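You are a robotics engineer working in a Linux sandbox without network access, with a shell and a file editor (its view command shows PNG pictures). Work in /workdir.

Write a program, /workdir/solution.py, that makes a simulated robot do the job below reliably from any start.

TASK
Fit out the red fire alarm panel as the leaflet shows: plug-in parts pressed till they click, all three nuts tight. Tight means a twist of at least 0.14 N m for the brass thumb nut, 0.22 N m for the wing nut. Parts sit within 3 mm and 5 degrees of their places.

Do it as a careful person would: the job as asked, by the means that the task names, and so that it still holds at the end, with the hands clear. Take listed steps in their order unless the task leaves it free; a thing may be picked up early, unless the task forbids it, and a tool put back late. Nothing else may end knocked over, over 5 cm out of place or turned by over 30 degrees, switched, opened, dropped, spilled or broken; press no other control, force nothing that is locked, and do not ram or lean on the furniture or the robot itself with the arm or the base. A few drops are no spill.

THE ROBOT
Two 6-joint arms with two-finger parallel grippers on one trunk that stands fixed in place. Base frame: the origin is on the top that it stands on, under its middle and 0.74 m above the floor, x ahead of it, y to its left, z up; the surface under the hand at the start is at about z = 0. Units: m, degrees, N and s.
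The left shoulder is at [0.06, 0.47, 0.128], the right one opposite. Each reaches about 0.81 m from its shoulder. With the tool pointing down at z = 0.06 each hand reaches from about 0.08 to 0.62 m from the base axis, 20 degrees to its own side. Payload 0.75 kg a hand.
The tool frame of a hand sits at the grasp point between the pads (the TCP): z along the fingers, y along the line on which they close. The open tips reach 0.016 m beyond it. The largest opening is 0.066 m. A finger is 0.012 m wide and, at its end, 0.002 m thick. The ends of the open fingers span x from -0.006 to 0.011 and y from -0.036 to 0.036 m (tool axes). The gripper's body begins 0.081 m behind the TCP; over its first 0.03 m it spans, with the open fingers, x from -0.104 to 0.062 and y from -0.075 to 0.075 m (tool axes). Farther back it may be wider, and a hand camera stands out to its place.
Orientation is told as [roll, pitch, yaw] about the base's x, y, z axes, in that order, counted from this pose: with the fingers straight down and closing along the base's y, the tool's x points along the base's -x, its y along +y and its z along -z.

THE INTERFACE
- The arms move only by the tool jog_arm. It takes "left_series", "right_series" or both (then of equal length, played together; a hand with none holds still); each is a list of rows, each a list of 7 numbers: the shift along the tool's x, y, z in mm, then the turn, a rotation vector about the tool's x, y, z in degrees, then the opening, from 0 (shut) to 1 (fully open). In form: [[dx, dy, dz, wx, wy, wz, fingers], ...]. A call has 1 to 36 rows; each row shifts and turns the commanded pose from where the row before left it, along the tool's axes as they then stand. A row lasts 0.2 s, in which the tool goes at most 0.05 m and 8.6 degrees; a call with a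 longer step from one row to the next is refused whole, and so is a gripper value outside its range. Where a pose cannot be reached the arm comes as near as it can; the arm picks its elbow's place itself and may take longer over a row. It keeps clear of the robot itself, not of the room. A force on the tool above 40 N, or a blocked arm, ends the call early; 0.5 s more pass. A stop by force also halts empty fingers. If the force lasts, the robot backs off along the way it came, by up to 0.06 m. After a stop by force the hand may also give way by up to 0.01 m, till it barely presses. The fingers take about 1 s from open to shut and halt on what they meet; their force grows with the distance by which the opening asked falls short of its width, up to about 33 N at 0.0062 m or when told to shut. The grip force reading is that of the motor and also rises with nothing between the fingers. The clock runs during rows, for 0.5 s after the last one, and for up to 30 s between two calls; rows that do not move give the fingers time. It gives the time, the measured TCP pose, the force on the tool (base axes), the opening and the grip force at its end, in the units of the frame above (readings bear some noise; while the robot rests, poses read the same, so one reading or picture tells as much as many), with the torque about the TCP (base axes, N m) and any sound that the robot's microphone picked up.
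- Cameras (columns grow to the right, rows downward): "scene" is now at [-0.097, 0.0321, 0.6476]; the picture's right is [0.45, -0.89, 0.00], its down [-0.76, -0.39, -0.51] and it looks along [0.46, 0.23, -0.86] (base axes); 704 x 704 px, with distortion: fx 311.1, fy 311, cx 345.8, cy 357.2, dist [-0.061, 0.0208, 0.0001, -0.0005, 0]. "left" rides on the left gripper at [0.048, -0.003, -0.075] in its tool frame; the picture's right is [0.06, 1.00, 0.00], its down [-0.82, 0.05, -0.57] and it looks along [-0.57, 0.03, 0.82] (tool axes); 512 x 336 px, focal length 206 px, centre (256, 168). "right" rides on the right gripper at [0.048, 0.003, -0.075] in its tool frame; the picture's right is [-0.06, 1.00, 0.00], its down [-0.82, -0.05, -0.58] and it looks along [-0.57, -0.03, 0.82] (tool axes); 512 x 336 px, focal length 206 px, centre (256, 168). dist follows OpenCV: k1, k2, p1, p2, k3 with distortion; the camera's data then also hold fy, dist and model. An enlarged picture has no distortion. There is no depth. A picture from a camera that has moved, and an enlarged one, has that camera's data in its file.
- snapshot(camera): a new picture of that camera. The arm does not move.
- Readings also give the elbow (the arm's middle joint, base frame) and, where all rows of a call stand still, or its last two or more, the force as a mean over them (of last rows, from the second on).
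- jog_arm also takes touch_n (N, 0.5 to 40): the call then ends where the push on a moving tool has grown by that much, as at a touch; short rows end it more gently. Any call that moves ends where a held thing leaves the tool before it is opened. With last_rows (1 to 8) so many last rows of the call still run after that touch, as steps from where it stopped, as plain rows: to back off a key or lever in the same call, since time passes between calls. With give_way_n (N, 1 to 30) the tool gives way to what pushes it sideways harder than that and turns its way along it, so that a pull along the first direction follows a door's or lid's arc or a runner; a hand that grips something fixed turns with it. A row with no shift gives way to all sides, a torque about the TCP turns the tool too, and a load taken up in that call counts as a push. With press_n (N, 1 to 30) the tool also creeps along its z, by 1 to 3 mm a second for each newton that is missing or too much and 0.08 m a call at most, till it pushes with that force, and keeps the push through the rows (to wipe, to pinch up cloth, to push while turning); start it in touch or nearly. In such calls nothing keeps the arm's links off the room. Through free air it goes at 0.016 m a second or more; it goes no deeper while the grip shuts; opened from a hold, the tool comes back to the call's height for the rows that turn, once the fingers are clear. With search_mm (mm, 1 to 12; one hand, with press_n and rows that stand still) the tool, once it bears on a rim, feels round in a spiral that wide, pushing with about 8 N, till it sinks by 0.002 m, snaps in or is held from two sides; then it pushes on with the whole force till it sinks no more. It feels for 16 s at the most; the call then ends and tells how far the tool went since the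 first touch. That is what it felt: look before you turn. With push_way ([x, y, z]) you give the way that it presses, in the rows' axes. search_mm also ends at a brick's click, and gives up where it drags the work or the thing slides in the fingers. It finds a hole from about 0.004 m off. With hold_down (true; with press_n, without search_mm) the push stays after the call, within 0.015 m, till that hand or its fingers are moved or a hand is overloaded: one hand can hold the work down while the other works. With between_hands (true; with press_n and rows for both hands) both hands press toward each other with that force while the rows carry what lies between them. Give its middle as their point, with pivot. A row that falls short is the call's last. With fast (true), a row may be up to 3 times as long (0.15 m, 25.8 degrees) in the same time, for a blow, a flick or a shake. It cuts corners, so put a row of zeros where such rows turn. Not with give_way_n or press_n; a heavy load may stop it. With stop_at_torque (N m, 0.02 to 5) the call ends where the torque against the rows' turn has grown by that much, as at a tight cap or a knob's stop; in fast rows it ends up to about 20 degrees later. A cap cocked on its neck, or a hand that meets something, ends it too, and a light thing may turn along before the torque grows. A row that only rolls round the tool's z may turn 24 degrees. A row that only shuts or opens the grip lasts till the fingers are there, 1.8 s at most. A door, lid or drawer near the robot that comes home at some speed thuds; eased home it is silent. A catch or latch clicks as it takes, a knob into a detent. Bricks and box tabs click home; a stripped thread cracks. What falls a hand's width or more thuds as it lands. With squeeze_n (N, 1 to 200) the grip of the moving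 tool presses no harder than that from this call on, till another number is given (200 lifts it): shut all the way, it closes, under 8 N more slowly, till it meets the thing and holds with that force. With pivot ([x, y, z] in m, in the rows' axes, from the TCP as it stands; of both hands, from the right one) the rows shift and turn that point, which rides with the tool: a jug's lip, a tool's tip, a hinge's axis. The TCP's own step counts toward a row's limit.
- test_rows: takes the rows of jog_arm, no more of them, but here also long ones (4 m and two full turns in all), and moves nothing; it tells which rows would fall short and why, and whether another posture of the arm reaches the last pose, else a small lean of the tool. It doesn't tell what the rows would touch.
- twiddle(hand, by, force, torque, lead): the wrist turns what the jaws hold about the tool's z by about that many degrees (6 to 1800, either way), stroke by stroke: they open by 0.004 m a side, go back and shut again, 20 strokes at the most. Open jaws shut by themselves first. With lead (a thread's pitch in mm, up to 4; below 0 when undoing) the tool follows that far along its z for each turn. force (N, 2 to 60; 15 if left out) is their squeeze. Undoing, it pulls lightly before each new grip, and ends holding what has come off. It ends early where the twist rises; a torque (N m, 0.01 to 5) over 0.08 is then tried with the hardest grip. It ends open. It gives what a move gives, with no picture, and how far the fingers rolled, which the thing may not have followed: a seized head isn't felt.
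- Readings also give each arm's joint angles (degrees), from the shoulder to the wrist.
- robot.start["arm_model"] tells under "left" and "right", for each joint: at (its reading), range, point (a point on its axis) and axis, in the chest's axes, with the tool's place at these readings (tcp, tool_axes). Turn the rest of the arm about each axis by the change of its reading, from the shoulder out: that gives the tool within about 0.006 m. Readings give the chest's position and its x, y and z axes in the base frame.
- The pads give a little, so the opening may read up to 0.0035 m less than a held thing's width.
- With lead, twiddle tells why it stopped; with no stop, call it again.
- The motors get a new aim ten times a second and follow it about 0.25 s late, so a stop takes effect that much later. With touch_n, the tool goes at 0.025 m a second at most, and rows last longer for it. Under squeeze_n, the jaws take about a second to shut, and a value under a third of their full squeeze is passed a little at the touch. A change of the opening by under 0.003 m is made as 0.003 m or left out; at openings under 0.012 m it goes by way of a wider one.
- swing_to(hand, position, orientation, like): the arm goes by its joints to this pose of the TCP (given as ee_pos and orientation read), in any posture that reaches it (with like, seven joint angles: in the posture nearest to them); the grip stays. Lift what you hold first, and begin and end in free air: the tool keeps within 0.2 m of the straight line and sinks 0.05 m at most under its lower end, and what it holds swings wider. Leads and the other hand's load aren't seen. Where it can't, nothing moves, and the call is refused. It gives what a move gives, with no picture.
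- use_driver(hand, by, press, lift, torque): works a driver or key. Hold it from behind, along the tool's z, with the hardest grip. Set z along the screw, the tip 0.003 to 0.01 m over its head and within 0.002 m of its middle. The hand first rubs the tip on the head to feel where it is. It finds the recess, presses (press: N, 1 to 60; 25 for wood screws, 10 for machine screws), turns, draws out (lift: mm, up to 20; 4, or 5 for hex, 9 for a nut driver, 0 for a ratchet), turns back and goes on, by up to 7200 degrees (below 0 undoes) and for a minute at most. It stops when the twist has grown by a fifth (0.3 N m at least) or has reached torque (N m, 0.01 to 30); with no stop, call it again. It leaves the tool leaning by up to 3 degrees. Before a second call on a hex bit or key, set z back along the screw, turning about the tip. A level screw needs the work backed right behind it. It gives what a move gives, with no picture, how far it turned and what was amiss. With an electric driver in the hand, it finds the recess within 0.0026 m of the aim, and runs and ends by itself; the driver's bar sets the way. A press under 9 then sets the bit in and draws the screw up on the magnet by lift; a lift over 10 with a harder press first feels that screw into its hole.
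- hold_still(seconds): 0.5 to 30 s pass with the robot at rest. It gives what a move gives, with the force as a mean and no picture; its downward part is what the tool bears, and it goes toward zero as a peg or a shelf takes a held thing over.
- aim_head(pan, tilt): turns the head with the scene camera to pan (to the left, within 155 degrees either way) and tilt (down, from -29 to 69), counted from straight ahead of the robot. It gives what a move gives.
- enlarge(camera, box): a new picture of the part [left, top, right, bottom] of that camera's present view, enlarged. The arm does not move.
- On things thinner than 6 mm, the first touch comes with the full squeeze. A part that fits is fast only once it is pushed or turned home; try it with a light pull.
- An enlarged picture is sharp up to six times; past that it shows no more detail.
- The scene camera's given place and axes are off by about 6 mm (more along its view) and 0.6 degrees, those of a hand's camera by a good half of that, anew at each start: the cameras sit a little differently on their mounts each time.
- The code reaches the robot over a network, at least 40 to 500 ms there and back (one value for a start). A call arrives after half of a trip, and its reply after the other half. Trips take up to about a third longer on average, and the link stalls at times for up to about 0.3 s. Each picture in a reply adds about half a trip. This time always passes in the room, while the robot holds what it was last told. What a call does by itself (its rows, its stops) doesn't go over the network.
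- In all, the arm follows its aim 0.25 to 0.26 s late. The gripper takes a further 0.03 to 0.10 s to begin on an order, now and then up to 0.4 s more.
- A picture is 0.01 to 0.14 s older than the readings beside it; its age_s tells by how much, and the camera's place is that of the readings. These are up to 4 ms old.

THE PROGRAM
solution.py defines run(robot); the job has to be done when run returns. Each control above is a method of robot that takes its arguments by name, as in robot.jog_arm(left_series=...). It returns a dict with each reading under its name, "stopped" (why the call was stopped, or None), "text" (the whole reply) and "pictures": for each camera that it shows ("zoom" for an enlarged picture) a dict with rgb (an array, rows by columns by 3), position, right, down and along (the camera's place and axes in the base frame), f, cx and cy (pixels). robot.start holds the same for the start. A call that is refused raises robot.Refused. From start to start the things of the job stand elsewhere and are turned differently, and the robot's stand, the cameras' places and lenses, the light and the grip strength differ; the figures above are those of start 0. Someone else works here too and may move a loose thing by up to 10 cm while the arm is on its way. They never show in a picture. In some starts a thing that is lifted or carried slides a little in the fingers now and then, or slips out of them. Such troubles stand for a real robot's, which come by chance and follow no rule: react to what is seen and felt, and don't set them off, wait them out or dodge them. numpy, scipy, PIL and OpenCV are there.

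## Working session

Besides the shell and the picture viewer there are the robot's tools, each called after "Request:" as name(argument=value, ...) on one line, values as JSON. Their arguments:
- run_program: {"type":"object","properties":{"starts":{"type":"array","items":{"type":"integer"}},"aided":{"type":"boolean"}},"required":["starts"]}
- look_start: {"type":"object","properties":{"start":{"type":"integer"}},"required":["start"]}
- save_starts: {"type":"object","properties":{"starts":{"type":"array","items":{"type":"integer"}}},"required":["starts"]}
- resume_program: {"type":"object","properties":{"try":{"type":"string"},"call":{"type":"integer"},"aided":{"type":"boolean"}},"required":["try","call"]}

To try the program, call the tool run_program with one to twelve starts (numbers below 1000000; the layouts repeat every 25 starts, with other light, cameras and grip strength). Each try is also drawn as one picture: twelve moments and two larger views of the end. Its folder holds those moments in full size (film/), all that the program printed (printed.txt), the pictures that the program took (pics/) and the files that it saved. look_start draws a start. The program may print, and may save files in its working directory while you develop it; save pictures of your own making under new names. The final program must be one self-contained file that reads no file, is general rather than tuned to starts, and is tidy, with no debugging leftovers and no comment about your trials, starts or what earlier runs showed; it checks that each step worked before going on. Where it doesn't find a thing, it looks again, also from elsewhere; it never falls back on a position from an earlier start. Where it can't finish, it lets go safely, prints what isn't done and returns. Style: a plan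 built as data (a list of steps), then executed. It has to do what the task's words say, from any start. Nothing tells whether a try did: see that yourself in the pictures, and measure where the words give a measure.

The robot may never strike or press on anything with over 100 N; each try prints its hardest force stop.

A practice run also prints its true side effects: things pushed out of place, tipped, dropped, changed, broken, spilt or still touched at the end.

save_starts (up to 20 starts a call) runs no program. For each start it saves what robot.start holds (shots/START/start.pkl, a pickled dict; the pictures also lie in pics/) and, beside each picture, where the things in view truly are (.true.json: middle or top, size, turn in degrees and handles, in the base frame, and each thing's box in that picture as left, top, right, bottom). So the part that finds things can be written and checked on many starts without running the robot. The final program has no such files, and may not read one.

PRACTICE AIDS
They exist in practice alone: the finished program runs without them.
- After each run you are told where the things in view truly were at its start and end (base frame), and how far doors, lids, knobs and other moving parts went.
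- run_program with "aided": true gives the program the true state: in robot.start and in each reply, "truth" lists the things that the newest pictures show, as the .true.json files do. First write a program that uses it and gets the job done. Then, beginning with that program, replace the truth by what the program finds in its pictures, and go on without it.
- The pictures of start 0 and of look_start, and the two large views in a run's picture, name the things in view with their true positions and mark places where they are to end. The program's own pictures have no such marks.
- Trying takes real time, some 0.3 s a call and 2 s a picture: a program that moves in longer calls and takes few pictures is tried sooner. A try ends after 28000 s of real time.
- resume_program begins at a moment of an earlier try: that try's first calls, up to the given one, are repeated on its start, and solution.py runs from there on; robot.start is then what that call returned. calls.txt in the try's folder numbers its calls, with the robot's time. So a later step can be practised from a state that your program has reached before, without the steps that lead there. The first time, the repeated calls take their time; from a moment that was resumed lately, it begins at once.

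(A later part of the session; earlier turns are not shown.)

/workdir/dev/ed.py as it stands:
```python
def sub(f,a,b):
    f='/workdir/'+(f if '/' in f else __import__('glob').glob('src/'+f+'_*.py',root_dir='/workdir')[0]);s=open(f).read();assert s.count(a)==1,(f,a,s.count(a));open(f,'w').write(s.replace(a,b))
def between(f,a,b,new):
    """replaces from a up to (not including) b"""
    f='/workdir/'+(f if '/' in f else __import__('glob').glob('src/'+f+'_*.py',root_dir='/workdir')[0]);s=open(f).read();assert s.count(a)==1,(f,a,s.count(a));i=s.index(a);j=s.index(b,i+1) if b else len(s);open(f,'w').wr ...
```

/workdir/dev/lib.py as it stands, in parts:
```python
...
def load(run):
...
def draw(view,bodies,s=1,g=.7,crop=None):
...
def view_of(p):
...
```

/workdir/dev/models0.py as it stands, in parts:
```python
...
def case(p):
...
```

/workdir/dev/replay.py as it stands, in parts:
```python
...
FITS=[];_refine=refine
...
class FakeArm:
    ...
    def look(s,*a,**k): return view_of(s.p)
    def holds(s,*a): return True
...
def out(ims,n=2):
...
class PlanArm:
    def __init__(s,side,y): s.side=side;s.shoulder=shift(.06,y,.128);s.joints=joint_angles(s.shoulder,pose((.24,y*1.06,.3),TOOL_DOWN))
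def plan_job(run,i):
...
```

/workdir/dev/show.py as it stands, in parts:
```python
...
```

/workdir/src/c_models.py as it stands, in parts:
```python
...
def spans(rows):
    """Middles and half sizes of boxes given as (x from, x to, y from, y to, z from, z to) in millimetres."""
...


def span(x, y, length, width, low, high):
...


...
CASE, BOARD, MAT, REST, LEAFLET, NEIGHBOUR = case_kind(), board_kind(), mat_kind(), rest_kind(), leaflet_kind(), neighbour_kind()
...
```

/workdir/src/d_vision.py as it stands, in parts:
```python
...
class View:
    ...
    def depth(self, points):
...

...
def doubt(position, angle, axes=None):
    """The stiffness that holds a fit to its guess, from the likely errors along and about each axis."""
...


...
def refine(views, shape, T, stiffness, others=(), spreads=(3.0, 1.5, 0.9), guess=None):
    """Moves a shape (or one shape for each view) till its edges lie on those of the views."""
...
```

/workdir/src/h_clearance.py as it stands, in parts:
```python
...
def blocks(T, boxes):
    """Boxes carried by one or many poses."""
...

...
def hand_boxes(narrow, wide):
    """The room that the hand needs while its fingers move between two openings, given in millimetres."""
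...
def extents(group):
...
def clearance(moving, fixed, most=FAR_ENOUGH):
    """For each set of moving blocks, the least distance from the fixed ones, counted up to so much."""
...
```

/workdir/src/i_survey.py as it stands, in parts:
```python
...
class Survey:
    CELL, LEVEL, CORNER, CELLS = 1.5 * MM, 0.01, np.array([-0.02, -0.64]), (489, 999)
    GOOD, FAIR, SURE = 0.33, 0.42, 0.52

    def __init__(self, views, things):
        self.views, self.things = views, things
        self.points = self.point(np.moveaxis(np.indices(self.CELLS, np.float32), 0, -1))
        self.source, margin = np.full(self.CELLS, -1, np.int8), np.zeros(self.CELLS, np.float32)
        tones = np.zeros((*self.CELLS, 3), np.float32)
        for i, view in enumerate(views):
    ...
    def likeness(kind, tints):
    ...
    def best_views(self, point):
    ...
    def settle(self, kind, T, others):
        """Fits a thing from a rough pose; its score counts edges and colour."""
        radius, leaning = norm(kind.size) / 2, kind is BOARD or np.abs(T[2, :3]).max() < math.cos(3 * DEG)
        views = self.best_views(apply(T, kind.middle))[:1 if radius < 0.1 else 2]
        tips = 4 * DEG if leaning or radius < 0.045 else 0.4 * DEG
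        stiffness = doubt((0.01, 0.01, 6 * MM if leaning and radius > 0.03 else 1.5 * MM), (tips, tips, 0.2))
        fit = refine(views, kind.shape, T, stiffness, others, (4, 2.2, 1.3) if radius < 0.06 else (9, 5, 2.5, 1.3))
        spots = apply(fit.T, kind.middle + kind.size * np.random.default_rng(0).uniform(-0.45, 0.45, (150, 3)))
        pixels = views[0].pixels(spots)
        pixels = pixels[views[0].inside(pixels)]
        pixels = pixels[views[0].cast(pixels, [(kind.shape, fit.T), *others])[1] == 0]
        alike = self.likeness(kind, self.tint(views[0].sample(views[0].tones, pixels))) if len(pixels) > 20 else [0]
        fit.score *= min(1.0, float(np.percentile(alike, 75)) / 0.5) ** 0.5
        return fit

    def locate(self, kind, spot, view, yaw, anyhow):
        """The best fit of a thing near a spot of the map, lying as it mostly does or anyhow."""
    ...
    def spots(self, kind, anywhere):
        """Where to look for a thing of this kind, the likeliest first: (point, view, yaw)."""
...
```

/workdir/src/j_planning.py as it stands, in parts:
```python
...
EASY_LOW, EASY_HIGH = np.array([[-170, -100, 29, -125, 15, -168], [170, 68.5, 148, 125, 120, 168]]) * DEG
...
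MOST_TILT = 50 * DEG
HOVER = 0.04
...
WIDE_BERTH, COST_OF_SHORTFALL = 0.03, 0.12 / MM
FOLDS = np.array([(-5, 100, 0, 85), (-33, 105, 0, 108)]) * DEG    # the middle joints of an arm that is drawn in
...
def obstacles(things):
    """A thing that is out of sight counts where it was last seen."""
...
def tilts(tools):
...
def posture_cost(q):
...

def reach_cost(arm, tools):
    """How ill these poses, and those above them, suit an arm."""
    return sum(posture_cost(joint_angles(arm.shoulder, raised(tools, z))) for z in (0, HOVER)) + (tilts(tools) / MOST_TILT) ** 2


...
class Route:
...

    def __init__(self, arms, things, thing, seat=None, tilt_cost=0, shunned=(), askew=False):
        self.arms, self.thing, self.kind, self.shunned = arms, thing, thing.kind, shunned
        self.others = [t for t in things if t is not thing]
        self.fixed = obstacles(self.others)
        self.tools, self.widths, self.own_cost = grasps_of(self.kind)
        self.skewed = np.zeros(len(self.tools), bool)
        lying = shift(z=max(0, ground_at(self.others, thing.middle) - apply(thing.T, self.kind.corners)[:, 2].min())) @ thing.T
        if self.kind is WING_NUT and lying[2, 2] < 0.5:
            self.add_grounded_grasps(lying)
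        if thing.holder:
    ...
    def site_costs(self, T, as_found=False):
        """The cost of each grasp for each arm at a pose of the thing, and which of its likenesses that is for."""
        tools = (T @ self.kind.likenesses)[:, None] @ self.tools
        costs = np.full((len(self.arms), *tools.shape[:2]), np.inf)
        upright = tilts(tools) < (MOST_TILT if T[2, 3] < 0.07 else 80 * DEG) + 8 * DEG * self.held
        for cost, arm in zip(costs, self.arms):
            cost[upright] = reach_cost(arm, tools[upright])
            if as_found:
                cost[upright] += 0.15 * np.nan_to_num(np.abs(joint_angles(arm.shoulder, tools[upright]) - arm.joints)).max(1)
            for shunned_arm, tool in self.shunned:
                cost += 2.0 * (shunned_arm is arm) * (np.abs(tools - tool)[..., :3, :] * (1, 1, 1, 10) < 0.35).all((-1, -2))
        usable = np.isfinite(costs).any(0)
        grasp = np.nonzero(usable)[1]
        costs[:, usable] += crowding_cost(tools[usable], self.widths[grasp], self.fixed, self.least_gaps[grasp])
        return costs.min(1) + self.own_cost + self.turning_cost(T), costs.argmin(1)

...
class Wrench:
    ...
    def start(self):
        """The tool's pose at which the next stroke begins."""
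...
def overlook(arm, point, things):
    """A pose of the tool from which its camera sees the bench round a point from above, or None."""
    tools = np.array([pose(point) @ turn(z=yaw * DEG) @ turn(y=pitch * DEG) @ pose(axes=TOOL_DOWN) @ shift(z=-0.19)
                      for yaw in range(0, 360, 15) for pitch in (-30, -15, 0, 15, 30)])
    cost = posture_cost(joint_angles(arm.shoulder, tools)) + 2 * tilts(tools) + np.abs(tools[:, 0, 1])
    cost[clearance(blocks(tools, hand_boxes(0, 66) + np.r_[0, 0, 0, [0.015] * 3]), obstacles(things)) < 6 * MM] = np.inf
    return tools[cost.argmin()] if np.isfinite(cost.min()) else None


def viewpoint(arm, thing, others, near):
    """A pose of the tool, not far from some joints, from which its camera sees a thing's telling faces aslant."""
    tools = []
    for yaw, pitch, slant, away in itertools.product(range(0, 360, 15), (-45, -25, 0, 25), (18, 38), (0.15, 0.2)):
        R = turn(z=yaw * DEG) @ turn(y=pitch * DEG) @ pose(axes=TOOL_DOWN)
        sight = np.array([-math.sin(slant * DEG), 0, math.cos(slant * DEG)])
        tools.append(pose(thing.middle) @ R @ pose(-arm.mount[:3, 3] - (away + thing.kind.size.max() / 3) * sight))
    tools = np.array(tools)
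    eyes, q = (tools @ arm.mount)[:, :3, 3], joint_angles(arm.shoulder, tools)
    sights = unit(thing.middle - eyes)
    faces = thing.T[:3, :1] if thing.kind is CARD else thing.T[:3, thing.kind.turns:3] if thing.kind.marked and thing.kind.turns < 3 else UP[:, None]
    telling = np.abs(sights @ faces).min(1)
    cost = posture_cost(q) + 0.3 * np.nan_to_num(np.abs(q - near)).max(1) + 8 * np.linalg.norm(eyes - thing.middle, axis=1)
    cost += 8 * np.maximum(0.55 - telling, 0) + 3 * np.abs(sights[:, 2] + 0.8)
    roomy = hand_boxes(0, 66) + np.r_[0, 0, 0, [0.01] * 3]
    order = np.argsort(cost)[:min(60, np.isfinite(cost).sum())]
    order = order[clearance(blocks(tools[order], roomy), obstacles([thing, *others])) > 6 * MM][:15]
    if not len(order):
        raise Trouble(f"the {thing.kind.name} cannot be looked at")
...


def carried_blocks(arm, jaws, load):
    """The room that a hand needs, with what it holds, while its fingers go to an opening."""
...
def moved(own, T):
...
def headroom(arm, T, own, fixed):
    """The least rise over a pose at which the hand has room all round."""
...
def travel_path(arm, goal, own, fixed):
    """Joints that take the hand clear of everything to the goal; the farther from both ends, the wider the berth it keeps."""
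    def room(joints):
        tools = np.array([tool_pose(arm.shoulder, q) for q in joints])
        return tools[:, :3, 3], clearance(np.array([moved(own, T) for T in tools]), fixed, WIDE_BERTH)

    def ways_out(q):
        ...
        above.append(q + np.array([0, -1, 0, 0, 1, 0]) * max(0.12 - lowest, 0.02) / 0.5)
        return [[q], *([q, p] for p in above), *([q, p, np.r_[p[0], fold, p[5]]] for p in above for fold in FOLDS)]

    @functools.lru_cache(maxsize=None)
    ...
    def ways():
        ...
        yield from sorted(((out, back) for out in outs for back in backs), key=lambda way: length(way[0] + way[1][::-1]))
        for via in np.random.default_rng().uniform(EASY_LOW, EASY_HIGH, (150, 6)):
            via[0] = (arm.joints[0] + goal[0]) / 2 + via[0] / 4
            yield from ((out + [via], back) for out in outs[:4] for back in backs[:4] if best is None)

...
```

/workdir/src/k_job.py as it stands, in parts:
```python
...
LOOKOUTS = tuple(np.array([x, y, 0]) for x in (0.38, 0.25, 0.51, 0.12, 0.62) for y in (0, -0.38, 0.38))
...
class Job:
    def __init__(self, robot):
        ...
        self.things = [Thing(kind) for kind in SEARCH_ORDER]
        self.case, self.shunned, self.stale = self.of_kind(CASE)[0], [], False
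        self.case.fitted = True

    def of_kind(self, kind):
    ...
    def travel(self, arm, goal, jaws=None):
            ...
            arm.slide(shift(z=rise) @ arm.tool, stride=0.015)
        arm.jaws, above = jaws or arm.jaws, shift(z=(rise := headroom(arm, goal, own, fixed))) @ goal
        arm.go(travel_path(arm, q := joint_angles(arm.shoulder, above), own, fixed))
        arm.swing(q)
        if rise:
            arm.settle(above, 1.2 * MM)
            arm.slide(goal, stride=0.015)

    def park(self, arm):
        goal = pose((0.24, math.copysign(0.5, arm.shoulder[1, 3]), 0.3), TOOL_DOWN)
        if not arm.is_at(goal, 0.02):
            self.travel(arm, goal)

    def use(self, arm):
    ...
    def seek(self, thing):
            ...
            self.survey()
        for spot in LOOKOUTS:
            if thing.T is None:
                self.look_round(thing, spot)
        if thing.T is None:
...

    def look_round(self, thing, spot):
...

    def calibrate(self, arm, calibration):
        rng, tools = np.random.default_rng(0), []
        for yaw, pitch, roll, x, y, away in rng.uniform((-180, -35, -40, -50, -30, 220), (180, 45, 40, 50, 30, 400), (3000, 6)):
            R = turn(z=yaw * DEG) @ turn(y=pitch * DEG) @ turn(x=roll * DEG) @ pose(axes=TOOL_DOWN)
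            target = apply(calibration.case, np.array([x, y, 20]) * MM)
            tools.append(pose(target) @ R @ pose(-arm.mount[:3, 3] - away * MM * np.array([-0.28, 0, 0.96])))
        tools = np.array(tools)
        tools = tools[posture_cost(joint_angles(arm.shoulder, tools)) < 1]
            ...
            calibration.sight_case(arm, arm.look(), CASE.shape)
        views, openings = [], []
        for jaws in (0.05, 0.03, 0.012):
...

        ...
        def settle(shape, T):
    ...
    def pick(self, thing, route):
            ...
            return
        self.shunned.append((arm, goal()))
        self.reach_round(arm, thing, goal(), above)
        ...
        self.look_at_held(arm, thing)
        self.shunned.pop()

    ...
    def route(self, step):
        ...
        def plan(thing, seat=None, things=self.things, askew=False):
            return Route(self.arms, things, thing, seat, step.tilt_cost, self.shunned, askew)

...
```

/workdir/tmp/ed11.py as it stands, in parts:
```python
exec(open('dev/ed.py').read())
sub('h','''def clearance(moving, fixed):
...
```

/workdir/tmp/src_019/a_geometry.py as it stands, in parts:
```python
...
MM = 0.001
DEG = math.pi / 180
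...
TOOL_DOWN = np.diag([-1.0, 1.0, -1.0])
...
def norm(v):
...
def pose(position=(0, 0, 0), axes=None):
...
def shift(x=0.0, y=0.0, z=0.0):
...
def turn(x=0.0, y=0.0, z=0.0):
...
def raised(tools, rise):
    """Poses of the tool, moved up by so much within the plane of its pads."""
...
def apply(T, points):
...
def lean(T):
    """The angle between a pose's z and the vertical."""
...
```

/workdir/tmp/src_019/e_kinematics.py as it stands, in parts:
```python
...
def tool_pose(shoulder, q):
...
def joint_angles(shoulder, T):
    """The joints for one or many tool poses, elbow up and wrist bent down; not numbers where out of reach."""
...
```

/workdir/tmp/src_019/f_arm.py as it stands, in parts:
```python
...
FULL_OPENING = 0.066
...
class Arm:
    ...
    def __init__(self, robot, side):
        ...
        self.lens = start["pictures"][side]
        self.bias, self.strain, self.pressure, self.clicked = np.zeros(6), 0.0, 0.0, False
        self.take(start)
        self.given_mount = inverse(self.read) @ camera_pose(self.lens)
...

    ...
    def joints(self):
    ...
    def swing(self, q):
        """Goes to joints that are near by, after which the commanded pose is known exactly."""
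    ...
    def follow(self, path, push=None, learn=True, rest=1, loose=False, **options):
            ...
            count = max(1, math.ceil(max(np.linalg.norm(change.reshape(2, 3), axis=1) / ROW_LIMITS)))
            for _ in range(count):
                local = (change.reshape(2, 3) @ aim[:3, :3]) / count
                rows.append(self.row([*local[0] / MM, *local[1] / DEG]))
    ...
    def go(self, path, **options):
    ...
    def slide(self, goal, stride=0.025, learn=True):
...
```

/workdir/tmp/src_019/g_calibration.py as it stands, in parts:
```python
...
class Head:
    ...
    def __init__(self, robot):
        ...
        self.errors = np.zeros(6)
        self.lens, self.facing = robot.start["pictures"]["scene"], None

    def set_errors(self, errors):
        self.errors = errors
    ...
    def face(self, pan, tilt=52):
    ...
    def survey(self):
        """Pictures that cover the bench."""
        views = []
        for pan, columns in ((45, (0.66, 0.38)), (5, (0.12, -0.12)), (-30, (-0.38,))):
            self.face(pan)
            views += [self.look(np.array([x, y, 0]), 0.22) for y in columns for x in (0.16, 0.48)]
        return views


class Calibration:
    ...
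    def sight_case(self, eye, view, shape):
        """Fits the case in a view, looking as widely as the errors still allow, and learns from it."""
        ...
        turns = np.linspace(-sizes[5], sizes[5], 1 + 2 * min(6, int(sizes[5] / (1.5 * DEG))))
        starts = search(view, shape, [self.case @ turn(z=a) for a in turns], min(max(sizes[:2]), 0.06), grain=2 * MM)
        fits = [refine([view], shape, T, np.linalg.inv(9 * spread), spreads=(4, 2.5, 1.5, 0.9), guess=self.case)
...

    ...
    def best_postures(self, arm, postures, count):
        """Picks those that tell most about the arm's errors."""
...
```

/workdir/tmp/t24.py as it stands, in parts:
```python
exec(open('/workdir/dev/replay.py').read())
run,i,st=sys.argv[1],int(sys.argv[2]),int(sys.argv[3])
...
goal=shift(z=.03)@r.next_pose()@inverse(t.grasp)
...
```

View /workdir/tmp/a.jpg

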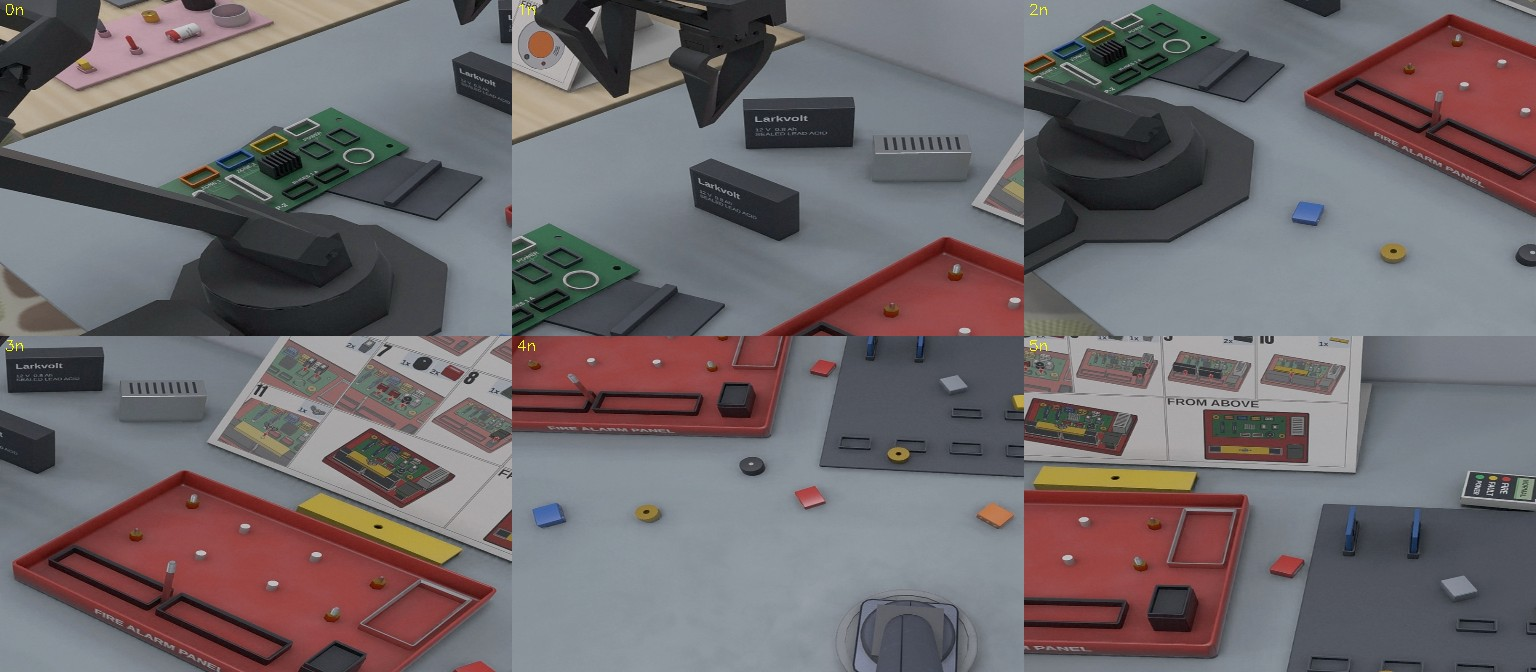

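```bash
cd /workdir && cat > tmp/t25.py <<'E'
exec(open('/workdir/dev/replay.py').read())
L=load('021_start12');V=[view_of(p) for p in L[:10]]
S=Survey(V,[]);print(S.bench,CASE.tint)
for spot,view,yaw in itertools.islice(S.spots(CASE,False),5):
    FITS.clear();f=S.locate(CASE,spot,view,yaw,False);print(spot,yaw/DEG,V.index(view),f.score,[round(x.score,2) for x in FITS],f.T[:3,3] if f.T is not None else None)
    c=tuple(((spot[:2]-S.CORNER)/S.CELL).astype(int));print(S.tints[c],S.likeness(CASE,S.tints[c]))
for k in range(13,24):
    L=load(f'021_start{k}');V=[view_of(p) for p in L[:10]];S=Survey(V,[]);spot,view,yaw=next(S.spots(CASE,False));FITS.clear();f=S.locate(CASE,spot,view,yaw,False)
    c=((f.T[:2,3]-S.CORNER)/S.CELL).astype(int);print(k,S.bench,np.median(S.tints[c[0]-30:c[0]+30,c[1]-30:c[1]+30],axis=(0,1)),round(f.score,2),[round(x.score,2) for x in FITS])
E
python3 tmp/t25.py; grep -n "tint\|def tones\|self.tones" src/c_models.py src/d_vision.py | head
```

```text
[4.726 4.76  4.823] [-0.35  0.81  0.04  0.3 ]
[0.358 0.292 0.01 ] 92.0 3 0.25895704622840776 [0.25, 0.26] [0.356 0.293 0.006]
[-0.365  0.875  0.079] 0.92818403
[0.392 0.296 0.01 ] 108.0 3 0.14201566728665865 [0.13, 0.14] [ 0.354  0.29  -0.001]
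[-0.324  0.817  0.085] 0.97081256
[0.359 0.326 0.01 ] 88.0 3 0.2696224432663396 [0.26, 0.27] [0.355 0.292 0.007]
[-0.343  0.845  0.078] 0.9661642
[0.358 0.256 0.01 ] 92.0 3 0.2956313115525347 [0.26, 0.3] [0.353 0.291 0.009]
[-0.335  0.855  0.078] 0.9552634
[0.394 0.331 0.01 ] 64.0 3 0.09706693249649764 [0.09, 0.1] [0.403 0.339 0.001]
[-0.329  0.834  0.078] 0.9719656
13 [4.827 4.848 4.836] [-0.283  0.791  0.014] 0.73 [0.73, 0.73]
14 [5.08  5.028 4.945] [-0.159  0.651 -0.005] 0.75 [0.75, 0.75]
15 [4.854 4.844 4.823] [-0.242  0.764  0.019] 0.7 [0.7, 0.7]
16 [4.897 4.947 4.925] [-0.329  0.832  0.033] 0.74 [0.74, 0.74]
17 [4.976 4.909 4.797] [-0.298  0.799 -0.002] 0.73 [0.73, 0.73]
18 [4.826 4.86  4.835] [-0.33   0.808  0.02 ] 0.73 [0.73, 0.73]
19 [4.83  4.811 4.763] [-0.336  0.863  0.05 ] 0.6 [0.6, 0.6]
20 [4.973 4.971 4.961] [-0.342  0.829  0.03 ] 0.73 [0.73, 0.73]
21 [4.813 4.861 4.821] [-0.316  0.803  0.029] 0.72 [0.72, 0.72]
22 [4.915 4.906 4.833] [-0.248  0.789  0.01 ] 0.77 [0.77, 0.77]
23 [4.829 4.847 4.819] [-0.211  0.752  0.008] 0.69 [0.69, 0.69]
src/c_models.py:32:    tint: brightness, red less green and green less blue, against the bench's, and how much the first may vary.
src/c_models.py:37:    def __init__(self, name, solids, tint, hull=None, turns=1, rests=(UPRIGHT,), grips=(), marks=(), close=(), spacing=1.5, dye=None):
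src/c_models.py:38:        self.name, self.tint, self.turns, self.rests, self.grips = name, np.array(tint), turns, rests, grips
src/c_models.py:154:def plug_kind(name, colour, tint):
src/c_models.py:159:    return Kind(name + " plug", box(0, 0, 24, 13, 0, 21, colour, 1), tint, rests=(ON_FRONT, UPRIGHT, ON_SIDE), marks=marks, close=keyed,
src/d_vision.py:51:    def tones(self):
src/d_vision.py:56:        steps = np.linalg.norm(self.tones[::4, 2::4] - self.tones[::4, :-2:4], axis=2) / 2
src/d_vision.py:62:        chromas = chroma(self.tones)
src/d_vision.py:132:        maps = edge_maps(small(self.tones), 0.012 + 2.5 * self.grain / scale)
```

```bash
cd /workdir && cat > tmp/t26.py <<'E'
exec(open('/workdir/dev/replay.py').read())
L=load('021_start12');V=[view_of(p) for p in L[:10]]
S=Survey(V,[]);spot,view,yaw=next(S.spots(CASE,False));f=S.locate(CASE,spot,view,yaw,False)
bv=S.best_views(f.T[:3,3]);print([V.index(v) for v in bv[:3]],[v.T[:3,3] for v in bv[:3]])
ims=[]
for views in (bv[:1],bv[1:2],bv[:2]):
  for st in (doubt((0.01, 0.01, 1.5 * MM), (.4*DEG,.4*DEG, 0.2)),doubt((0.01, 0.01, 8 * MM), (1*DEG,1*DEG, 0.2))):
    g=refine(views,CASE.shape,f.T,st,[],(9,5,2.5,1.3));print(len(views),round(g.score,2),g.T[:3,3],lean(g.T)/DEG)
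out([cv2.resize(draw(v,[(CASE.shape,f.T)]),(700,700)) for v in bv[:2]])
E
python3 tmp/t26.py; sed -n 168,262p src/d_vision.py
```

```text
[3, 4, 2] [array([-0.104,  0.056,  0.657]), array([-0.082,  0.007,  0.657]), array([-0.104,  0.056,  0.657])]
1 0.64 [0.36  0.296 0.003] 0.3616386426639099
1 0.64 [0.36  0.296 0.003] 0.36981175643315223
1 0.59 [0.355 0.291 0.001] 0.6674018653553369
1 0.61 [0.355 0.291 0.001] 0.7169435577071966
2 0.27 [0.355 0.292 0.008] 2.1509294375836863
2 0.26 [0.355 0.292 0.007] 2.1936148243129012
        change = shades[1] - shades[0]
        bare = (which[:2] < 0).any(0)
        hue = chroma(shades)
        change[bare] = (hue[1] - hue[0])[bare]
        shown &= bare | (np.abs(change).max(1) > 0.01) | ((normal[0] * normal[1]).sum(1) < 0.9)
        shown &= (which[:2] >= 0).any(0)
        index = index[shown]
        outward = unit(shape.face_a[index] + shape.face_b[index])
        limb = unit(np.cross(sight[index], shape.along[index]))
        limb *= np.sign((limb * outward).sum(1))[:, None]
        bulge = np.where((front_a ^ front_b)[index, None], limb, outward)
        inward = (shape.face_a[index] + shape.face_b[index]) / np.maximum(1 + bend[index, None], 0.5)
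        self.index = index
        self.points = apply(T, shape.points[index] + shape.bevel[index, None] * (bulge - inward))
        self.pixels, self.across, self.change = view.pixels(self.points), across[shown], change[shown]
        self.weight = np.where(bare | (np.abs(change).max(1) > 0.2), 1.0, 0.6)[shown]
        self.view = view

    def measure(self, reach):
        """Finds the picture's edges across each point, up to so many pixels away."""
        view = self.view
        steps = np.arange(-reach - 2, reach + 3.0)
        line = self.pixels[:, None] + steps[:, None] * self.across[:, None]
        side = 1.5 * self.across[:, None, ::-1] * (1, -1)
        profile = sum(view.sample(view.tones, line + k * side) for k in (-1, 0, 1)) / 3
        slope = (profile[:, 2:] - profile[:, :-2]) / 2
        size = np.linalg.norm(slope, axis=2)
        before, here, after = size[:, :-2], size[:, 1:-1], size[:, 2:]
        peak = (here > before) & (here >= after)
        self.offsets = steps[2:-2] + np.clip(0.5 * (after - before) / np.maximum(2 * here - before - after, 1e-6), -1, 1)
        agree = (slope[:, 1:-1] * unit(self.change)[:, None]).sum(2) / (here + 1e-6)
        hue = chroma(self.change)
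        despite_glare = (slope[:, 1:-1] * unit(hue)[:, None]).sum(2) / (0.35 * here + 0.01)
        agree = np.where(np.linalg.norm(hue, axis=1, keepdims=True) > 0.3, np.maximum(agree, despite_glare), agree)
        trust = 0.95 * np.minimum(np.linalg.norm(self.change, axis=1) / 0.7, 1)[:, None]
        clear = here ** 2 / (here ** 2 + (0.006 + 2 * view.grain) ** 2) * (0.6 + 0.4 * here / (here + 0.1))
        self.votes = peak * clear * (1 - trust * np.clip(0.6 - agree, 0, 1))

    def rates(self, about):
        """Pixels across the edge for each of the six parts of a step of the shape."""
        view = self.view
        flat = (self.pixels - view.centre) / view.f
        push = np.c_[self.across, -(flat * self.across).sum(1)] @ view.T[:3, :3].T
        push *= (view.f / view.depth(self.points))[:, None]
        return np.c_[push, np.cross(self.points - about, push)]

    def match(self, moved, spread):
        """The likeliest edge offset for each point, and the faith in it."""
        odds = self.votes * np.exp(-0.5 * ((self.offsets - moved[:, None]) / spread) ** 2)
        total = odds.sum(1)
        return (odds * self.offsets).sum(1) / (total + 1e-9), self.weight * total / (total + 0.25)

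    def agreement(self, moved, spread=1.0):
        return (self.votes * np.exp(-0.5 * ((self.offsets - moved[:, None]) / spread) ** 2)).max(1)


def doubt(position, angle, axes=None):
    """The stiffness that holds a fit to its guess, from the likely errors along and about each axis."""
    stiffness = np.diag(1 / np.r_[np.broadcast_to(position, 3), np.broadcast_to(angle, 3)] ** 2)
    frame = np.kron(np.eye(2), np.eye(3) if axes is None else axes[:3, :3])
    return frame @ stiffness @ frame.T


class Fit:
    """A pose found in pictures: score is the share of the expected edges that are there."""

    def __init__(self, T, score=0.0, count=0, stiffness=None):
        self.T, self.score, self.count, self.stiffness = T, score, count, stiffness


def spill(view, shape, T, others):
    """The share of a shape's dye in the picture round it that lies outside it and belongs to nothing else."""
    corners = view.pixels(apply(T, shape.boxes.reshape(-1, 3)))
    margin = 7 * MM * view.f / max(float(view.depth(apply(T, shape.middle))), 0.02)
    pixels = pixel_grid(view, corners.min(0) - margin, corners.max(0) + margin)
    if not len(pixels):
        return 1.0
    own = view.behind([(shape, T)], pixels, 5)
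    _, which, _, colour, _ = view.cast(pixels, [*others, *view.screens])
    foreign = (which >= len(others)) | (dye_share(chroma(tone(colour)), shape.dye) > 0.3)
    stain = np.maximum(view.sample(view.stain(shape.dye), pixels) - 0.25, 0)
    return float((stain @ ~(own | foreign) + 3) / (stain @ (own | ~foreign) + 3))


def refine(views, shape, T, stiffness, others=(), spreads=(3.0, 1.5, 0.9), guess=None):
    """Moves a shape (or one shape for each view) till its edges lie on those of the views."""
    guess = T if guess is None else guess
    shapes = shape if isinstance(shape, list) else [shape] * len(views)
    fit = Fit(T)
    for spread in spreads:
        outlines = [o for o in (Outline(v, s, T, others) for v, s in zip(views, shapes)) if len(o.points)]
        if sum(len(o.points) for o in outlines) < 8:
            return Fit(T)
        for outline in outlines:
            outline.measure(int(2.5 * spread + 2))
```

View /workdir/tmp/a.jpg

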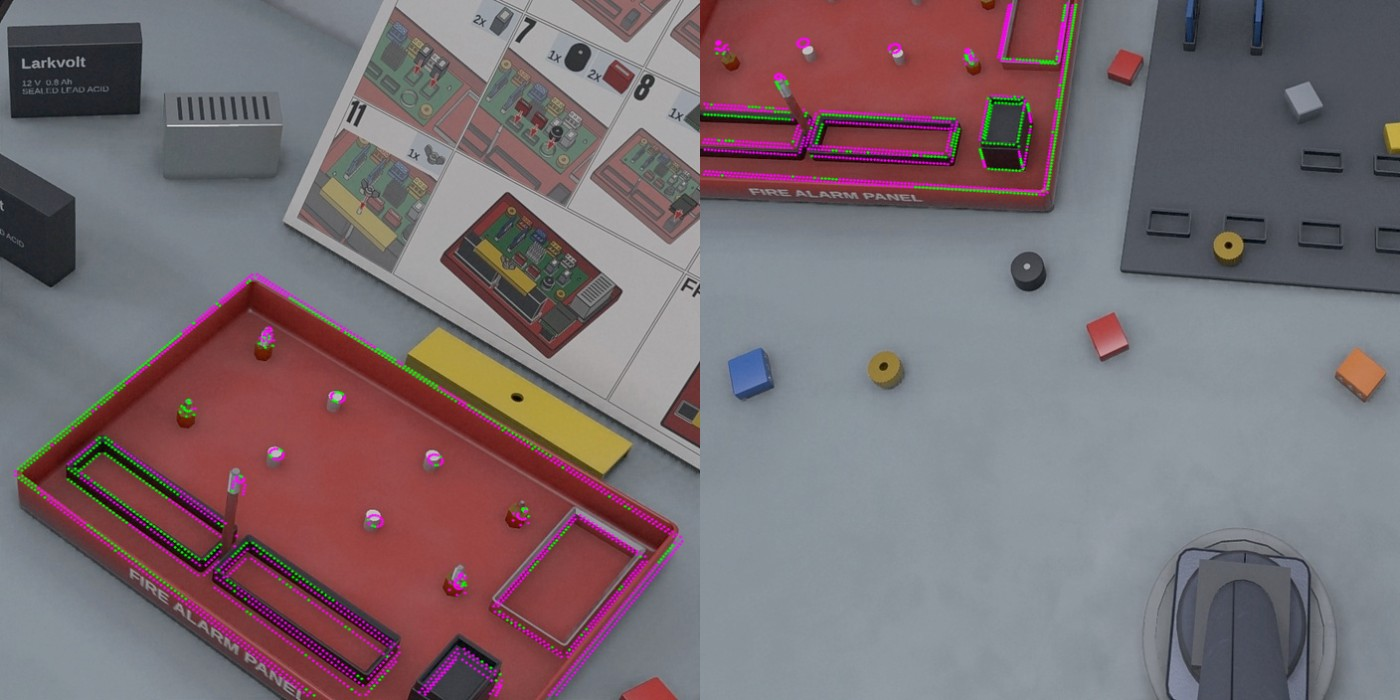

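```bash
cd /workdir && cat > tmp/t27.py <<'E'
import pickle,glob,numpy as np
for k in range(24):
    f=f'/workdir/runs/{"019" if k<12 else "021"}_start{k}/log.pkl'
    L=pickle.load(open(f,'rb'));S=[p for p in L if p.get('tag')=='survey']
    if len(S)<2 or k==12: continue
    st=S[1]['after'];c=[T for n,T,*_ in st if n=='case'][0]
    P=np.array([T[:3,3] for n,T,*_ in st if T is not None and n not in('case','leaflet','neighbour','mat','rest')])
    print(k,'case',c[:2,3].round(2),round(np.degrees(np.arctan2(c[1,0],c[0,0]))),'x',P[:,0].min().round(2),P[:,0].max().round(2),'y',P[:,1].min().round(2),P[:,1].max().round(2),'missing',[n for n,T,*_ in st if T is None])
E
python3 tmp/t27.py; sed -n 118,150p src/d_vision.py;  sed -n 278,339p src/d_vision.py
```

```text
0 case [0.34 0.29] -88 x 0.12 0.6 y -0.17 0.69 missing []
1 case [0.35 0.03] -90 x 0.11 0.62 y -0.41 0.43 missing []
2 case [0.34 0.19] -92 x 0.12 0.61 y -0.29 0.56 missing []
3 case [0.35 0.13] -91 x 0.1 0.58 y -0.36 0.61 missing []
4 case [ 0.35 -0.02] -90 x 0.08 0.61 y -0.53 0.37 missing []
5 case [ 0.34 -0.  ] -90 x 0.12 0.61 y -0.47 0.35 missing []
6 case [ 0.35 -0.02] -90 x 0.13 0.64 y -0.48 0.4 missing []
7 case [0.34 0.29] -94 x 0.04 0.56 y -0.21 0.68 missing []
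8 case [0.21 0.2 ] -85 x 0.11 0.57 y -0.28 0.57 missing []
9 case [0.34 0.29] -95 x 0.05 0.59 y -0.15 0.71 missing []
10 case [ 0.34 -0.01] -89 x 0.04 0.53 y -0.48 0.4 missing ['board rest']
11 case [0.35 0.03] -90 x 0.13 0.55 y -0.41 0.51 missing []
13 case [0.35 0.03] -90 x 0.12 0.58 y -0.47 0.45 missing []
14 case [0.24 0.09] 3 x 0.06 0.6 y -0.31 0.58 missing []
15 case [0.3  0.03] -90 x 0.01 0.58 y -0.42 0.35 missing []
16 case [0.35 0.08] -92 x 0.12 0.6 y -0.38 0.48 missing []
17 case [ 0.35 -0.02] -90 x 0.06 0.59 y -0.51 0.43 missing []
18 case [ 0.35 -0.02] -90 x 0.05 0.59 y -0.47 0.41 missing []
20 case [0.34 0.09] -88 x 0.11 0.57 y -0.38 0.63 missing []
21 case [ 0.35 -0.02] -92 x 0.04 0.6 y -0.5 0.44 missing []
22 case [0.3  0.08] -89 x 0.05 0.58 y -0.33 0.54 missing []
23 case [0.25 0.02] -90 x 0.0 0.57 y -0.44 0.43 missing []
            hit = (near < np.where(rate > -1e-9, reach, 9.0).min(1)) & (near > 0) & (near < depth[ray])
            order = np.flatnonzero(hit)[np.argsort(-near[hit])]
            ray, solid = ray[order], solid[order]
            depth[ray], which[ray], part[ray] = near[order], number, solid
            colour[ray] = shape.colours[solid, face[order]]
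            normal[ray] = shape.planes[solid, face[order], :3] @ T[:3, :3].T
        return depth, which, part, colour, normal

    @functools.lru_cache(maxsize=2)
    def slope(self, scale, dye=None):
        """The edge maps at a reduced size; where a dye is sought, half of them is its own edges."""
        def small(image):
            return np.atleast_3d(cv2.resize(image, None, fx=1 / scale, fy=1 / scale, interpolation=cv2.INTER_AREA))

        maps = edge_maps(small(self.tones), 0.012 + 2.5 * self.grain / scale)
        return [(a + b) / 2 for a, b in zip(maps, edge_maps(small(self.stain(dye)).repeat(3, 2), 0.12))] if dye else maps


def pixel_grid(view, low, high):
    pixels = np.stack(np.meshgrid(*np.linspace(low, high, 70).T), -1).reshape(-1, 2)
    return pixels[view.inside(pixels)]


class Outline:
    """The edge points of a shape that a view should show, with the change of colour across each."""

    def __init__(self, view, shape, T, others=(), most=700):
        R = T[:3, :3]
        eye = apply(inverse(T), view.T[:3, 3])
        sight = unit(eye - shape.points)
        front_a, front_b = (sight * shape.face_a).sum(1) > 0, (sight * shape.face_b).sum(1) > 0
        bend = (shape.face_a * shape.face_b).sum(1)
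        points = apply(T, shape.points)
    return fit


def search(view, shape, poses, reach, others=(), grain=0.7 * MM, keep=3, level=True):
    """Slides each pose over the view by up to reach; gives the best few as (score, pose)."""
    found = []
    for T in poses:
        middle = apply(T, shape.middle)
        size = view.f / max(float(view.depth(middle)), 0.02)
        scale = int(np.clip(round(grain * size), 1, 10))
        outline = Outline(view, shape, T, others, most=160)
        if len(outline.points) < 8:
            continue
        maps = view.slope(scale, shape.dye)
        span = max(1, int(reach * size / scale))
        spots = np.rint((outline.pixels + 0.5) / scale - 0.5).astype(int)
        ways = np.rint(np.arctan2(outline.across[:, 1], outline.across[:, 0]) * 8 / math.pi).astype(int) % 8
        total = np.zeros((2 * span + 1, 2 * span + 1), np.float32)
        height, width = maps[0].shape
        for (u, v), way, weight in zip(spots, ways, outline.weight):
            left, top = max(u - span, 0), max(v - span, 0)
            patch = maps[way][top:min(v + span + 1, height), left:min(u + span + 1, width)]
            top, left = top - v + span, left - u + span
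            total[top:top + patch.shape[0], left:left + patch.shape[1]] += np.float32(weight) * patch
        total /= outline.weight.sum()
        for _ in range(min(keep, 2)):
            v, u = np.unravel_index(total.argmax(), total.shape)
            pixel = view.pixels(middle) + scale * np.array([u - span, v - span])
            there = view.on_level(pixel, middle[2]) if level else view.T[:3, 3] + view.rays(pixel) * view.depth(middle)
            found.append((float(total[v, u]), pose(there - middle) @ T))
            total[max(v - 3, 0):v + 4, max(u - 3, 0):u + 4] = 0
    return sorted(found, key=lambda f: -f[0])[:keep]


def fit_leaning(view, shape, fit, settle, others, grain):
    """Tries a thing tipped every way, as it is where it leans on something; settle fits it from a rough pose."""
    for tip in (24 * DEG, 12 * DEG):
        middle = apply(fit.T, shape.middle)
        poses = [nudged(fit.T, np.r_[0, 0, 0, tip * math.cos(a), tip * math.sin(a), spin * DEG], middle)
                 for a in np.arange(8) * math.pi / 4 for spin in (-8, 8)]
        tipped = [settle(T) for _, T in search(view, shape, poses, 4 * MM + shape.size.max() / 10, others, grain, level=False)]
        fit = max([fit, *tipped], key=lambda f: f.score - 0.05 * (f is not fit))
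    return fit


def mark_evidence(view, marked, T, others):
    """Above nothing where a view shows the marks that a block in this pose would show, below where it lacks them."""
    corners = view.pixels(apply(T, marked.boxes[0]))
    pixels = pixel_grid(view, corners.min(0), corners.max(0))
    depth, which, part, colour, normal = view.cast(pixels, [(marked, T), *others, *view.screens])
    odd = (part > 0) & (colour != marked.colours[0, 0]).any(1)
    local = apply(inverse(T), view.T[:3, 3] + view.rays(pixels) * depth[:, None])
    inner = (which == 0) & ((np.abs(local - marked.middle) > marked.size / 2 - 1.3 * MM).sum(1) < 2)
    tones, evidence = view.sample(view.tones, pixels), 0.0
    for face in (T[:3, 2], -T[:3, 1]):
        marks, plain = (inner & (normal @ face > 0.9) & wanted for wanted in (odd, part == 0))
        if min(marks.sum(), plain.sum()) > 15:
            oddness = np.linalg.norm(tones - np.median(tones[plain], axis=0), axis=1)
            evidence += np.clip(oddness[marks].mean() - 0.6 * oddness[plain].mean() - 0.1, -0.1, 0.1) * min(marks.sum() / 60, 1)
    return evidence
```

```bash
cd /workdir && cp -r src tmp/src_021 && cat > tmp/p1.py <<'E'
exec(open('dev/ed.py').read())
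# survey: one head direction for a fit; the head looks a little differently each time
sub('i','''        views = self.best_views(apply(T, kind.middle))[:1 if radius < 0.1 else 2]
''','''        views = self.best_views(apply(T, kind.middle))
        views = [view for view in views if norm(view.T[:3, 3] - views[0].T[:3, 3]) < MM][:1 if radius < 0.1 else 2]
''')
sub('i','(489, 999)','(489, 1060)')
sub('g','''        self.lens, self.facing = robot.start["pictures"]["scene"], None
''','''        self.lens, self.facing = robot.start["pictures"]["scene"], None
        self.glances = itertools.cycle((0, 0, 7, -7))
''')
sub('g','''        """Pictures that cover the bench."""
        views = []
''','''        """Pictures that cover the bench, not always from the same place."""
        views, glance = [], next(self.glances)
''')
sub('g','self.face(pan)\n','self.face(pan + glance)\n')
sub('g','min(max(sizes[:2]), 0.06)','min(max(sizes[:2]), 0.04 + 0.1 * view.depth(self.case[:3, 3]))')
# calibration from afar
between('k','    def calibrate(self, arm, calibration):','        views, openings = [], []','''    def calibrate(self, arm, calibration):
        unseen = blocks(np.eye(4), spans([span(400, 0, 700, 2000, 0, 90)]))
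        arm.jaws = FULL_OPENING
        for q in calibration.best_postures(arm, outlooks(arm, calibration.case), 7):
            arm.go(travel_path(arm, q, carried_blocks(arm, arm.jaws, None), np.vstack([obstacles(self.things), unseen])))
            calibration.sight_case(arm, arm.look(self.case.middle, 0.26), CASE.shape)
''')
sub('j','''def viewpoint(arm, thing, others, near):''','''def outlooks(arm, case):
    """Many different joints at which a hand, high over the bench, has the case in view; from afar if it must be."""
    for slant, farthest in ((45, 400), (65, 480), (75, 600), (80, 750)):
        tools, low, high = [], (-180, -35, -40, -50, -30, 220), (180, slant, 40, 50, 30, farthest)
        for yaw, pitch, roll, x, y, away in np.random.default_rng(0).uniform(low, high, (4000, 6)):
            R = turn(z=yaw * DEG) @ turn(y=pitch * DEG) @ turn(x=roll * DEG) @ pose(axes=TOOL_DOWN)
            tools.append(pose(apply(case, np.array([x, y, 20]) * MM)) @ R @ pose(-arm.mount[:3, 3] - away * MM * np.array([-0.28, 0, 0.96])))
        tools = np.array(tools)
        tools = tools[pose_cost(arm, tools) < 1]
        hands = blocks(tools, hand_boxes(0, 66))
        low, high = (hands[..., :3] - extents(hands)).min(1), (hands[..., :3] + extents(hands)).max(1)
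        tools = tools[(low[:, 2] > 0.125) & (low[:, 0] > 0.08) & (high[:, 0] < 0.5)]
        if len(tools) > 30:
            break
    return list(joint_angles(arm.shoulder, tools[:150]))


def viewpoint(arm, thing, others, near):''')
sub('g','for _ in range(count):\n            gains','for _ in range(min(count, len(postures))):\n            gains')
# own base, shunned poses
sub('j','''def reach_cost(arm, tools):
    """How ill these poses, and those above them, suit an arm."""
    return sum(posture_cost(joint_angles(arm.shoulder, raised(tools, z))) for z in (0, HOVER)) + (tilts(tools) / MOST_TILT) ** 2
''','''def gap_to_base(arm, tools):
    """About how much nearer to its own base an arm would let its hand come."""
    points = tools[..., :3, :] @ HAND_CORNERS.T - np.r_[arm.shoulder[:2, 3], 0.02][:, None]
    return np.linalg.norm(points, axis=-2).min(-1) - 0.146


def pose_cost(arm, tools):
    """How ill these poses suit an arm; those near which it has come to grief count as worse."""
    gap = gap_to_base(arm, tools)
    cost = posture_cost(joint_angles(arm.shoulder, tools)) + np.where(gap > -0.012, 3 * np.maximum(1 - gap / 0.022, 0) ** 2, np.inf)
    return cost + sum(2.0 * (np.abs(tools - tool)[..., :3, :] * (1, 1, 1, 10) < 0.35).all((-1, -2)) for tool in arm.shunned)


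def reach_cost(arm, tools):
    return pose_cost(arm, tools) + pose_cost(arm, raised(tools, HOVER)) + (tilts(tools) / MOST_TILT) ** 2
''')
sub('j','''EYE = (''','''HAND_CORNERS = np.array([(0, 33, -20, 1000), (0, -33, -20, 1000), (-108, 0, -110, 1000)]) * MM
EYE = (''')
sub('j','''            for shunned_arm, tool in self.shunned:
                cost += 2.0 * (shunned_arm is arm) * (np.abs(tools - tool)[..., :3, :] * (1, 1, 1, 10) < 0.35).all((-1, -2))
''','')
sub('j','tilt_cost=0, shunned=(), askew=False):\n        self.arms, self.thing, self.kind, self.shunned = arms, thing, thing.kind, shunned','tilt_cost=0, askew=False):\n        self.arms, self.thing, self.kind = arms, thing, thing.kind')
sub('j','cost = posture_cost(joint_angles(arm.shoulder, tools)) + 2 * tilts(tools)','cost = pose_cost(arm, tools) + 2 * tilts(tools)')
sub('j','cost = posture_cost(q) + 0.3 * np.nan','cost = pose_cost(arm, tools) + 0.3 * np.nan')
sub('j','clearance(np.array([moved(own, T) for T in tools]), fixed, WIDE_BERTH)\n','np.minimum(clearance(np.array([moved(own, T) for T in tools]), fixed, WIDE_BERTH), gap_to_base(arm, tools) - 0.01)\n')
sub('j','''        return [[q], *([q, p] for p in above), *([q, p, np.r_[p[0], fold, p[5]]] for p in above for fold in FOLDS)]
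''','''        onward = [(p, np.r_[p[0], fold, p[5]]) for p in above for fold in FOLDS]
        onward += [(p, p * (0.75, 1, 1, 1, 1, 1)) for p in [q, *above[::3]] if abs(q[0]) > 50 * DEG]
        return [[q], *([q, p] for p in above), *([q, p, r] if p is not q else [q, r] for p, r in onward)]
''')
sub('j','''uniform(EASY_LOW, EASY_HIGH, (150, 6)):
            via[0] = (arm.joints[0] + goal[0]) / 2 + via[0] / 4
''','''uniform(*DETOURS, (150, 6)):
            via[0] += (arm.joints[0] + goal[0]) / 2
''')
sub('j','''HAND_CORNERS =''','''DETOURS = np.array([(-45, -20, 70, -40, 40, -160), (45, 25, 110, 40, 100, 160)]) * DEG
HAND_CORNERS =''')
sub('f','''        self.bias, self.strain, self.pressure, self.clicked = np.zeros(6), 0.0, 0.0, False
''','''        self.bias, self.strain, self.pressure, self.clicked, self.shunned = np.zeros(6), 0.0, 0.0, False, []
''')
sub('k','self.case, self.shunned, self.stale = self.of_kind(CASE)[0], [], False','self.case, self.stale = self.of_kind(CASE)[0], False')
sub('k','self.shunned.append((arm, goal()))','arm.shunned.append(goal())')
sub('k','self.shunned.pop()','arm.shunned.pop()')
sub('k','step.tilt_cost, self.shunned, askew','step.tilt_cost, askew')
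between('k','        arm.jaws, above = jaws or arm.jaws','    def park(','''        arm.jaws, above = jaws or arm.jaws, shift(z=(rise := headroom(arm, goal, own, fixed))) @ goal
        try:
            arm.go(travel_path(arm, q := joint_angles(arm.shoulder, above), own, fixed))
            arm.swing(q)
            if rise:
                arm.settle(above, 1.2 * MM)
                arm.slide(goal, stride=0.015)
        except Trouble:
            arm.shunned += [goal] * (load is None or arm.holds(load.width))
            raise

''')
sub('k','''        for spot in LOOKOUTS:
            if thing.T is None:
                self.look_round(thing, spot)''','''        for spot in LOOKOUTS:
            if thing.T is None:
                self.look_round(thing, spot + (0, self.case.T[1, 3], 0))''')
sub('dev/replay.py',"s.side=side;s.shoulder=shift","s.side=side;s.shunned=[];s.shoulder=shift")
E
python3 tmp/p1.py && python3 tmp/t24.py 021_start15 103 3 | head -16; python3 tmp/t24.py 021_start22 132 6 | head -16
cat > tmp/t28.py <<'E'
exec(open('/workdir/dev/replay.py').read())
p=load('021_start19')[-1]
for y in (-.02,.1,.2,.29,.38,.48):
  for A in (PlanArm('left',.47),PlanArm('right',-.47)):
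    A.mount=pose((.048,0,-.075));t=time.time();Q=outlooks(A,shift(.35,y)@turn(z=-1.57));P=np.array([tool_pose(A.shoulder,q)[:3,3] for q in Q])
    print(y,A.side,len(Q),np.percentile(np.linalg.norm(P-(.35,y,0),axis=1),(0,50,100)),np.ptp(Q,axis=0)/DEG,round(time.time()-t,1))
E
python3 tmp/t28.py; python3 tmp/t25.py | head -3
```

```text
[-77.637  38.036  77.763 -44.776  31.308  63.164] [ 0.122 -0.155  0.056]
7.330034293743449 [[-0.5   -0.866  0.     0.1  ]
 [ 0.866 -0.5    0.     0.22 ]
 [ 0.     0.     1.     0.004]
 [ 0.     0.     0.     1.   ]]
[0.089 0.214 0.051] [-106.162   14.295  121.392   30.208   82.347   29.3  ]
0.0 0.0
[[ -77.637   30.377   64.838  -29.545   47.922   43.675]
 [ -79.621    4.409  121.392   30.208   92.233   29.3  ]
 [-106.162    4.409  121.392   30.208   92.233   29.3  ]
 [-106.162   14.295  121.392   30.208   82.347   29.3  ]]
0.0 [ 0.122 -0.155  0.056] 0.022 16 [0.186 0.029 0.016 0.15  0.002 0.015]
0.1 [ 0.086 -0.121  0.039] -0.007 2 [-0.03  0.    0.38  0.07  0.05  0.32]
0.2 [ 0.058 -0.082  0.023] -0.045 2 [-0.03  0.    0.38  0.07  0.05  0.32]
0.3 [ 0.039 -0.039  0.01 ] -0.067 2 [-0.03  0.    0.38  0.07  0.05  0.32]
0.4 [0.028 0.006 0.002] -0.065 2 [-0.03  0.    0.38  0.07  0.05  0.32]
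[ 87.489   5.353 121.954 -36.748  56.974 109.794] [ 0.175 -0.143  0.067]
11.381326772216962 [[-0.009  0.    -1.     0.13 ]
 [-1.    -0.     0.009  0.16 ]
 [-0.     1.     0.     0.007]
 [ 0.     0.     0.     1.   ]]
[0.12  0.157 0.051] [83.521 41.83  65.056  4.612 43.722 -8.269]
0.0 0.0
[[ 87.489   2.571 119.952 -35.055  60.85  106.518]
 [ 65.616   2.571 119.952 -35.055  60.85  106.518]
 [ 83.521  39.545  61.357   4.18   49.688  -7.639]
 [ 83.521  41.83   65.056   4.612  43.722  -8.269]]
0.0 [ 0.175 -0.143  0.067] 0.03 0 [ 0.25  0.   -0.05  0.75  1.5   0.05]
0.1 [ 0.167 -0.112  0.063] 0.023 2 [-0.03  0.    0.38  0.07  0.05  0.32]
0.2 [ 0.16  -0.081  0.06 ] 0.004 2 [-0.03  0.    0.38  0.07  0.05  0.32]
0.3 [ 0.153 -0.049  0.057] -0.011 2 [-0.03  0.    0.38  0.07  0.05  0.32]
0.4 [ 0.147 -0.018  0.055] -0.022 2 [-0.03  0.    0.38  0.07  0.05  0.32]
-0.02 left 150 [0.158 0.237 0.344] [ 50.218  62.136  85.453  87.75   84.164 333.995] 0.3
-0.02 right 150 [0.157 0.24  0.352] [ 57.734  64.769  84.726  92.543  68.541 332.847] 0.3
0.1 left 150 [0.158 0.234 0.34 ] [ 70.45   78.242  89.748  91.664  82.79  332.401] 0.3
0.1 right 150 [0.171 0.247 0.354] [ 46.65   60.755  79.205  89.42   66.648 333.805] 0.3
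0.2 left 150 [0.157 0.229 0.34 ] [ 90.977  80.863  87.736  85.96   79.395 329.256] 0.3
0.2 right 150 [0.181 0.265 0.359] [ 39.406  46.918  64.63   88.207  57.454 325.714] 0.3
0.29 left 150 [0.157 0.24  0.34 ] [106.194  77.5    78.272  82.109  66.096 334.474] 0.3
0.29 right 48 [0.212 0.285 0.359] [ 31.601  31.729  43.531  78.267  49.975 306.017] 0.3
0.38 left 150 [0.157 0.25  0.34 ] [126.534  63.379  73.293  83.621  63.448 331.91 ] 0.3
0.38 right 40 [0.296 0.4   0.55 ] [ 46.497  45.509  83.062 124.639  55.882 321.235] 0.9
0.48 left 150 [0.157 0.25  0.352] [127.335  68.877  79.888  81.188  55.209 334.209] 0.3
0.48 right 19 [0.382 0.491 0.7  ] [ 51.616  51.515  71.203 114.644  45.217 321.02 ] 1.3
[4.734 4.77  4.829] [-0.35  0.81  0.04  0.3 ]
[0.358 0.293 0.01 ] 92.0 3 0.6123819049906554 [0.61, 0.61] [0.36  0.296 0.003]
[-0.375  0.879  0.075] 0.92287403
```

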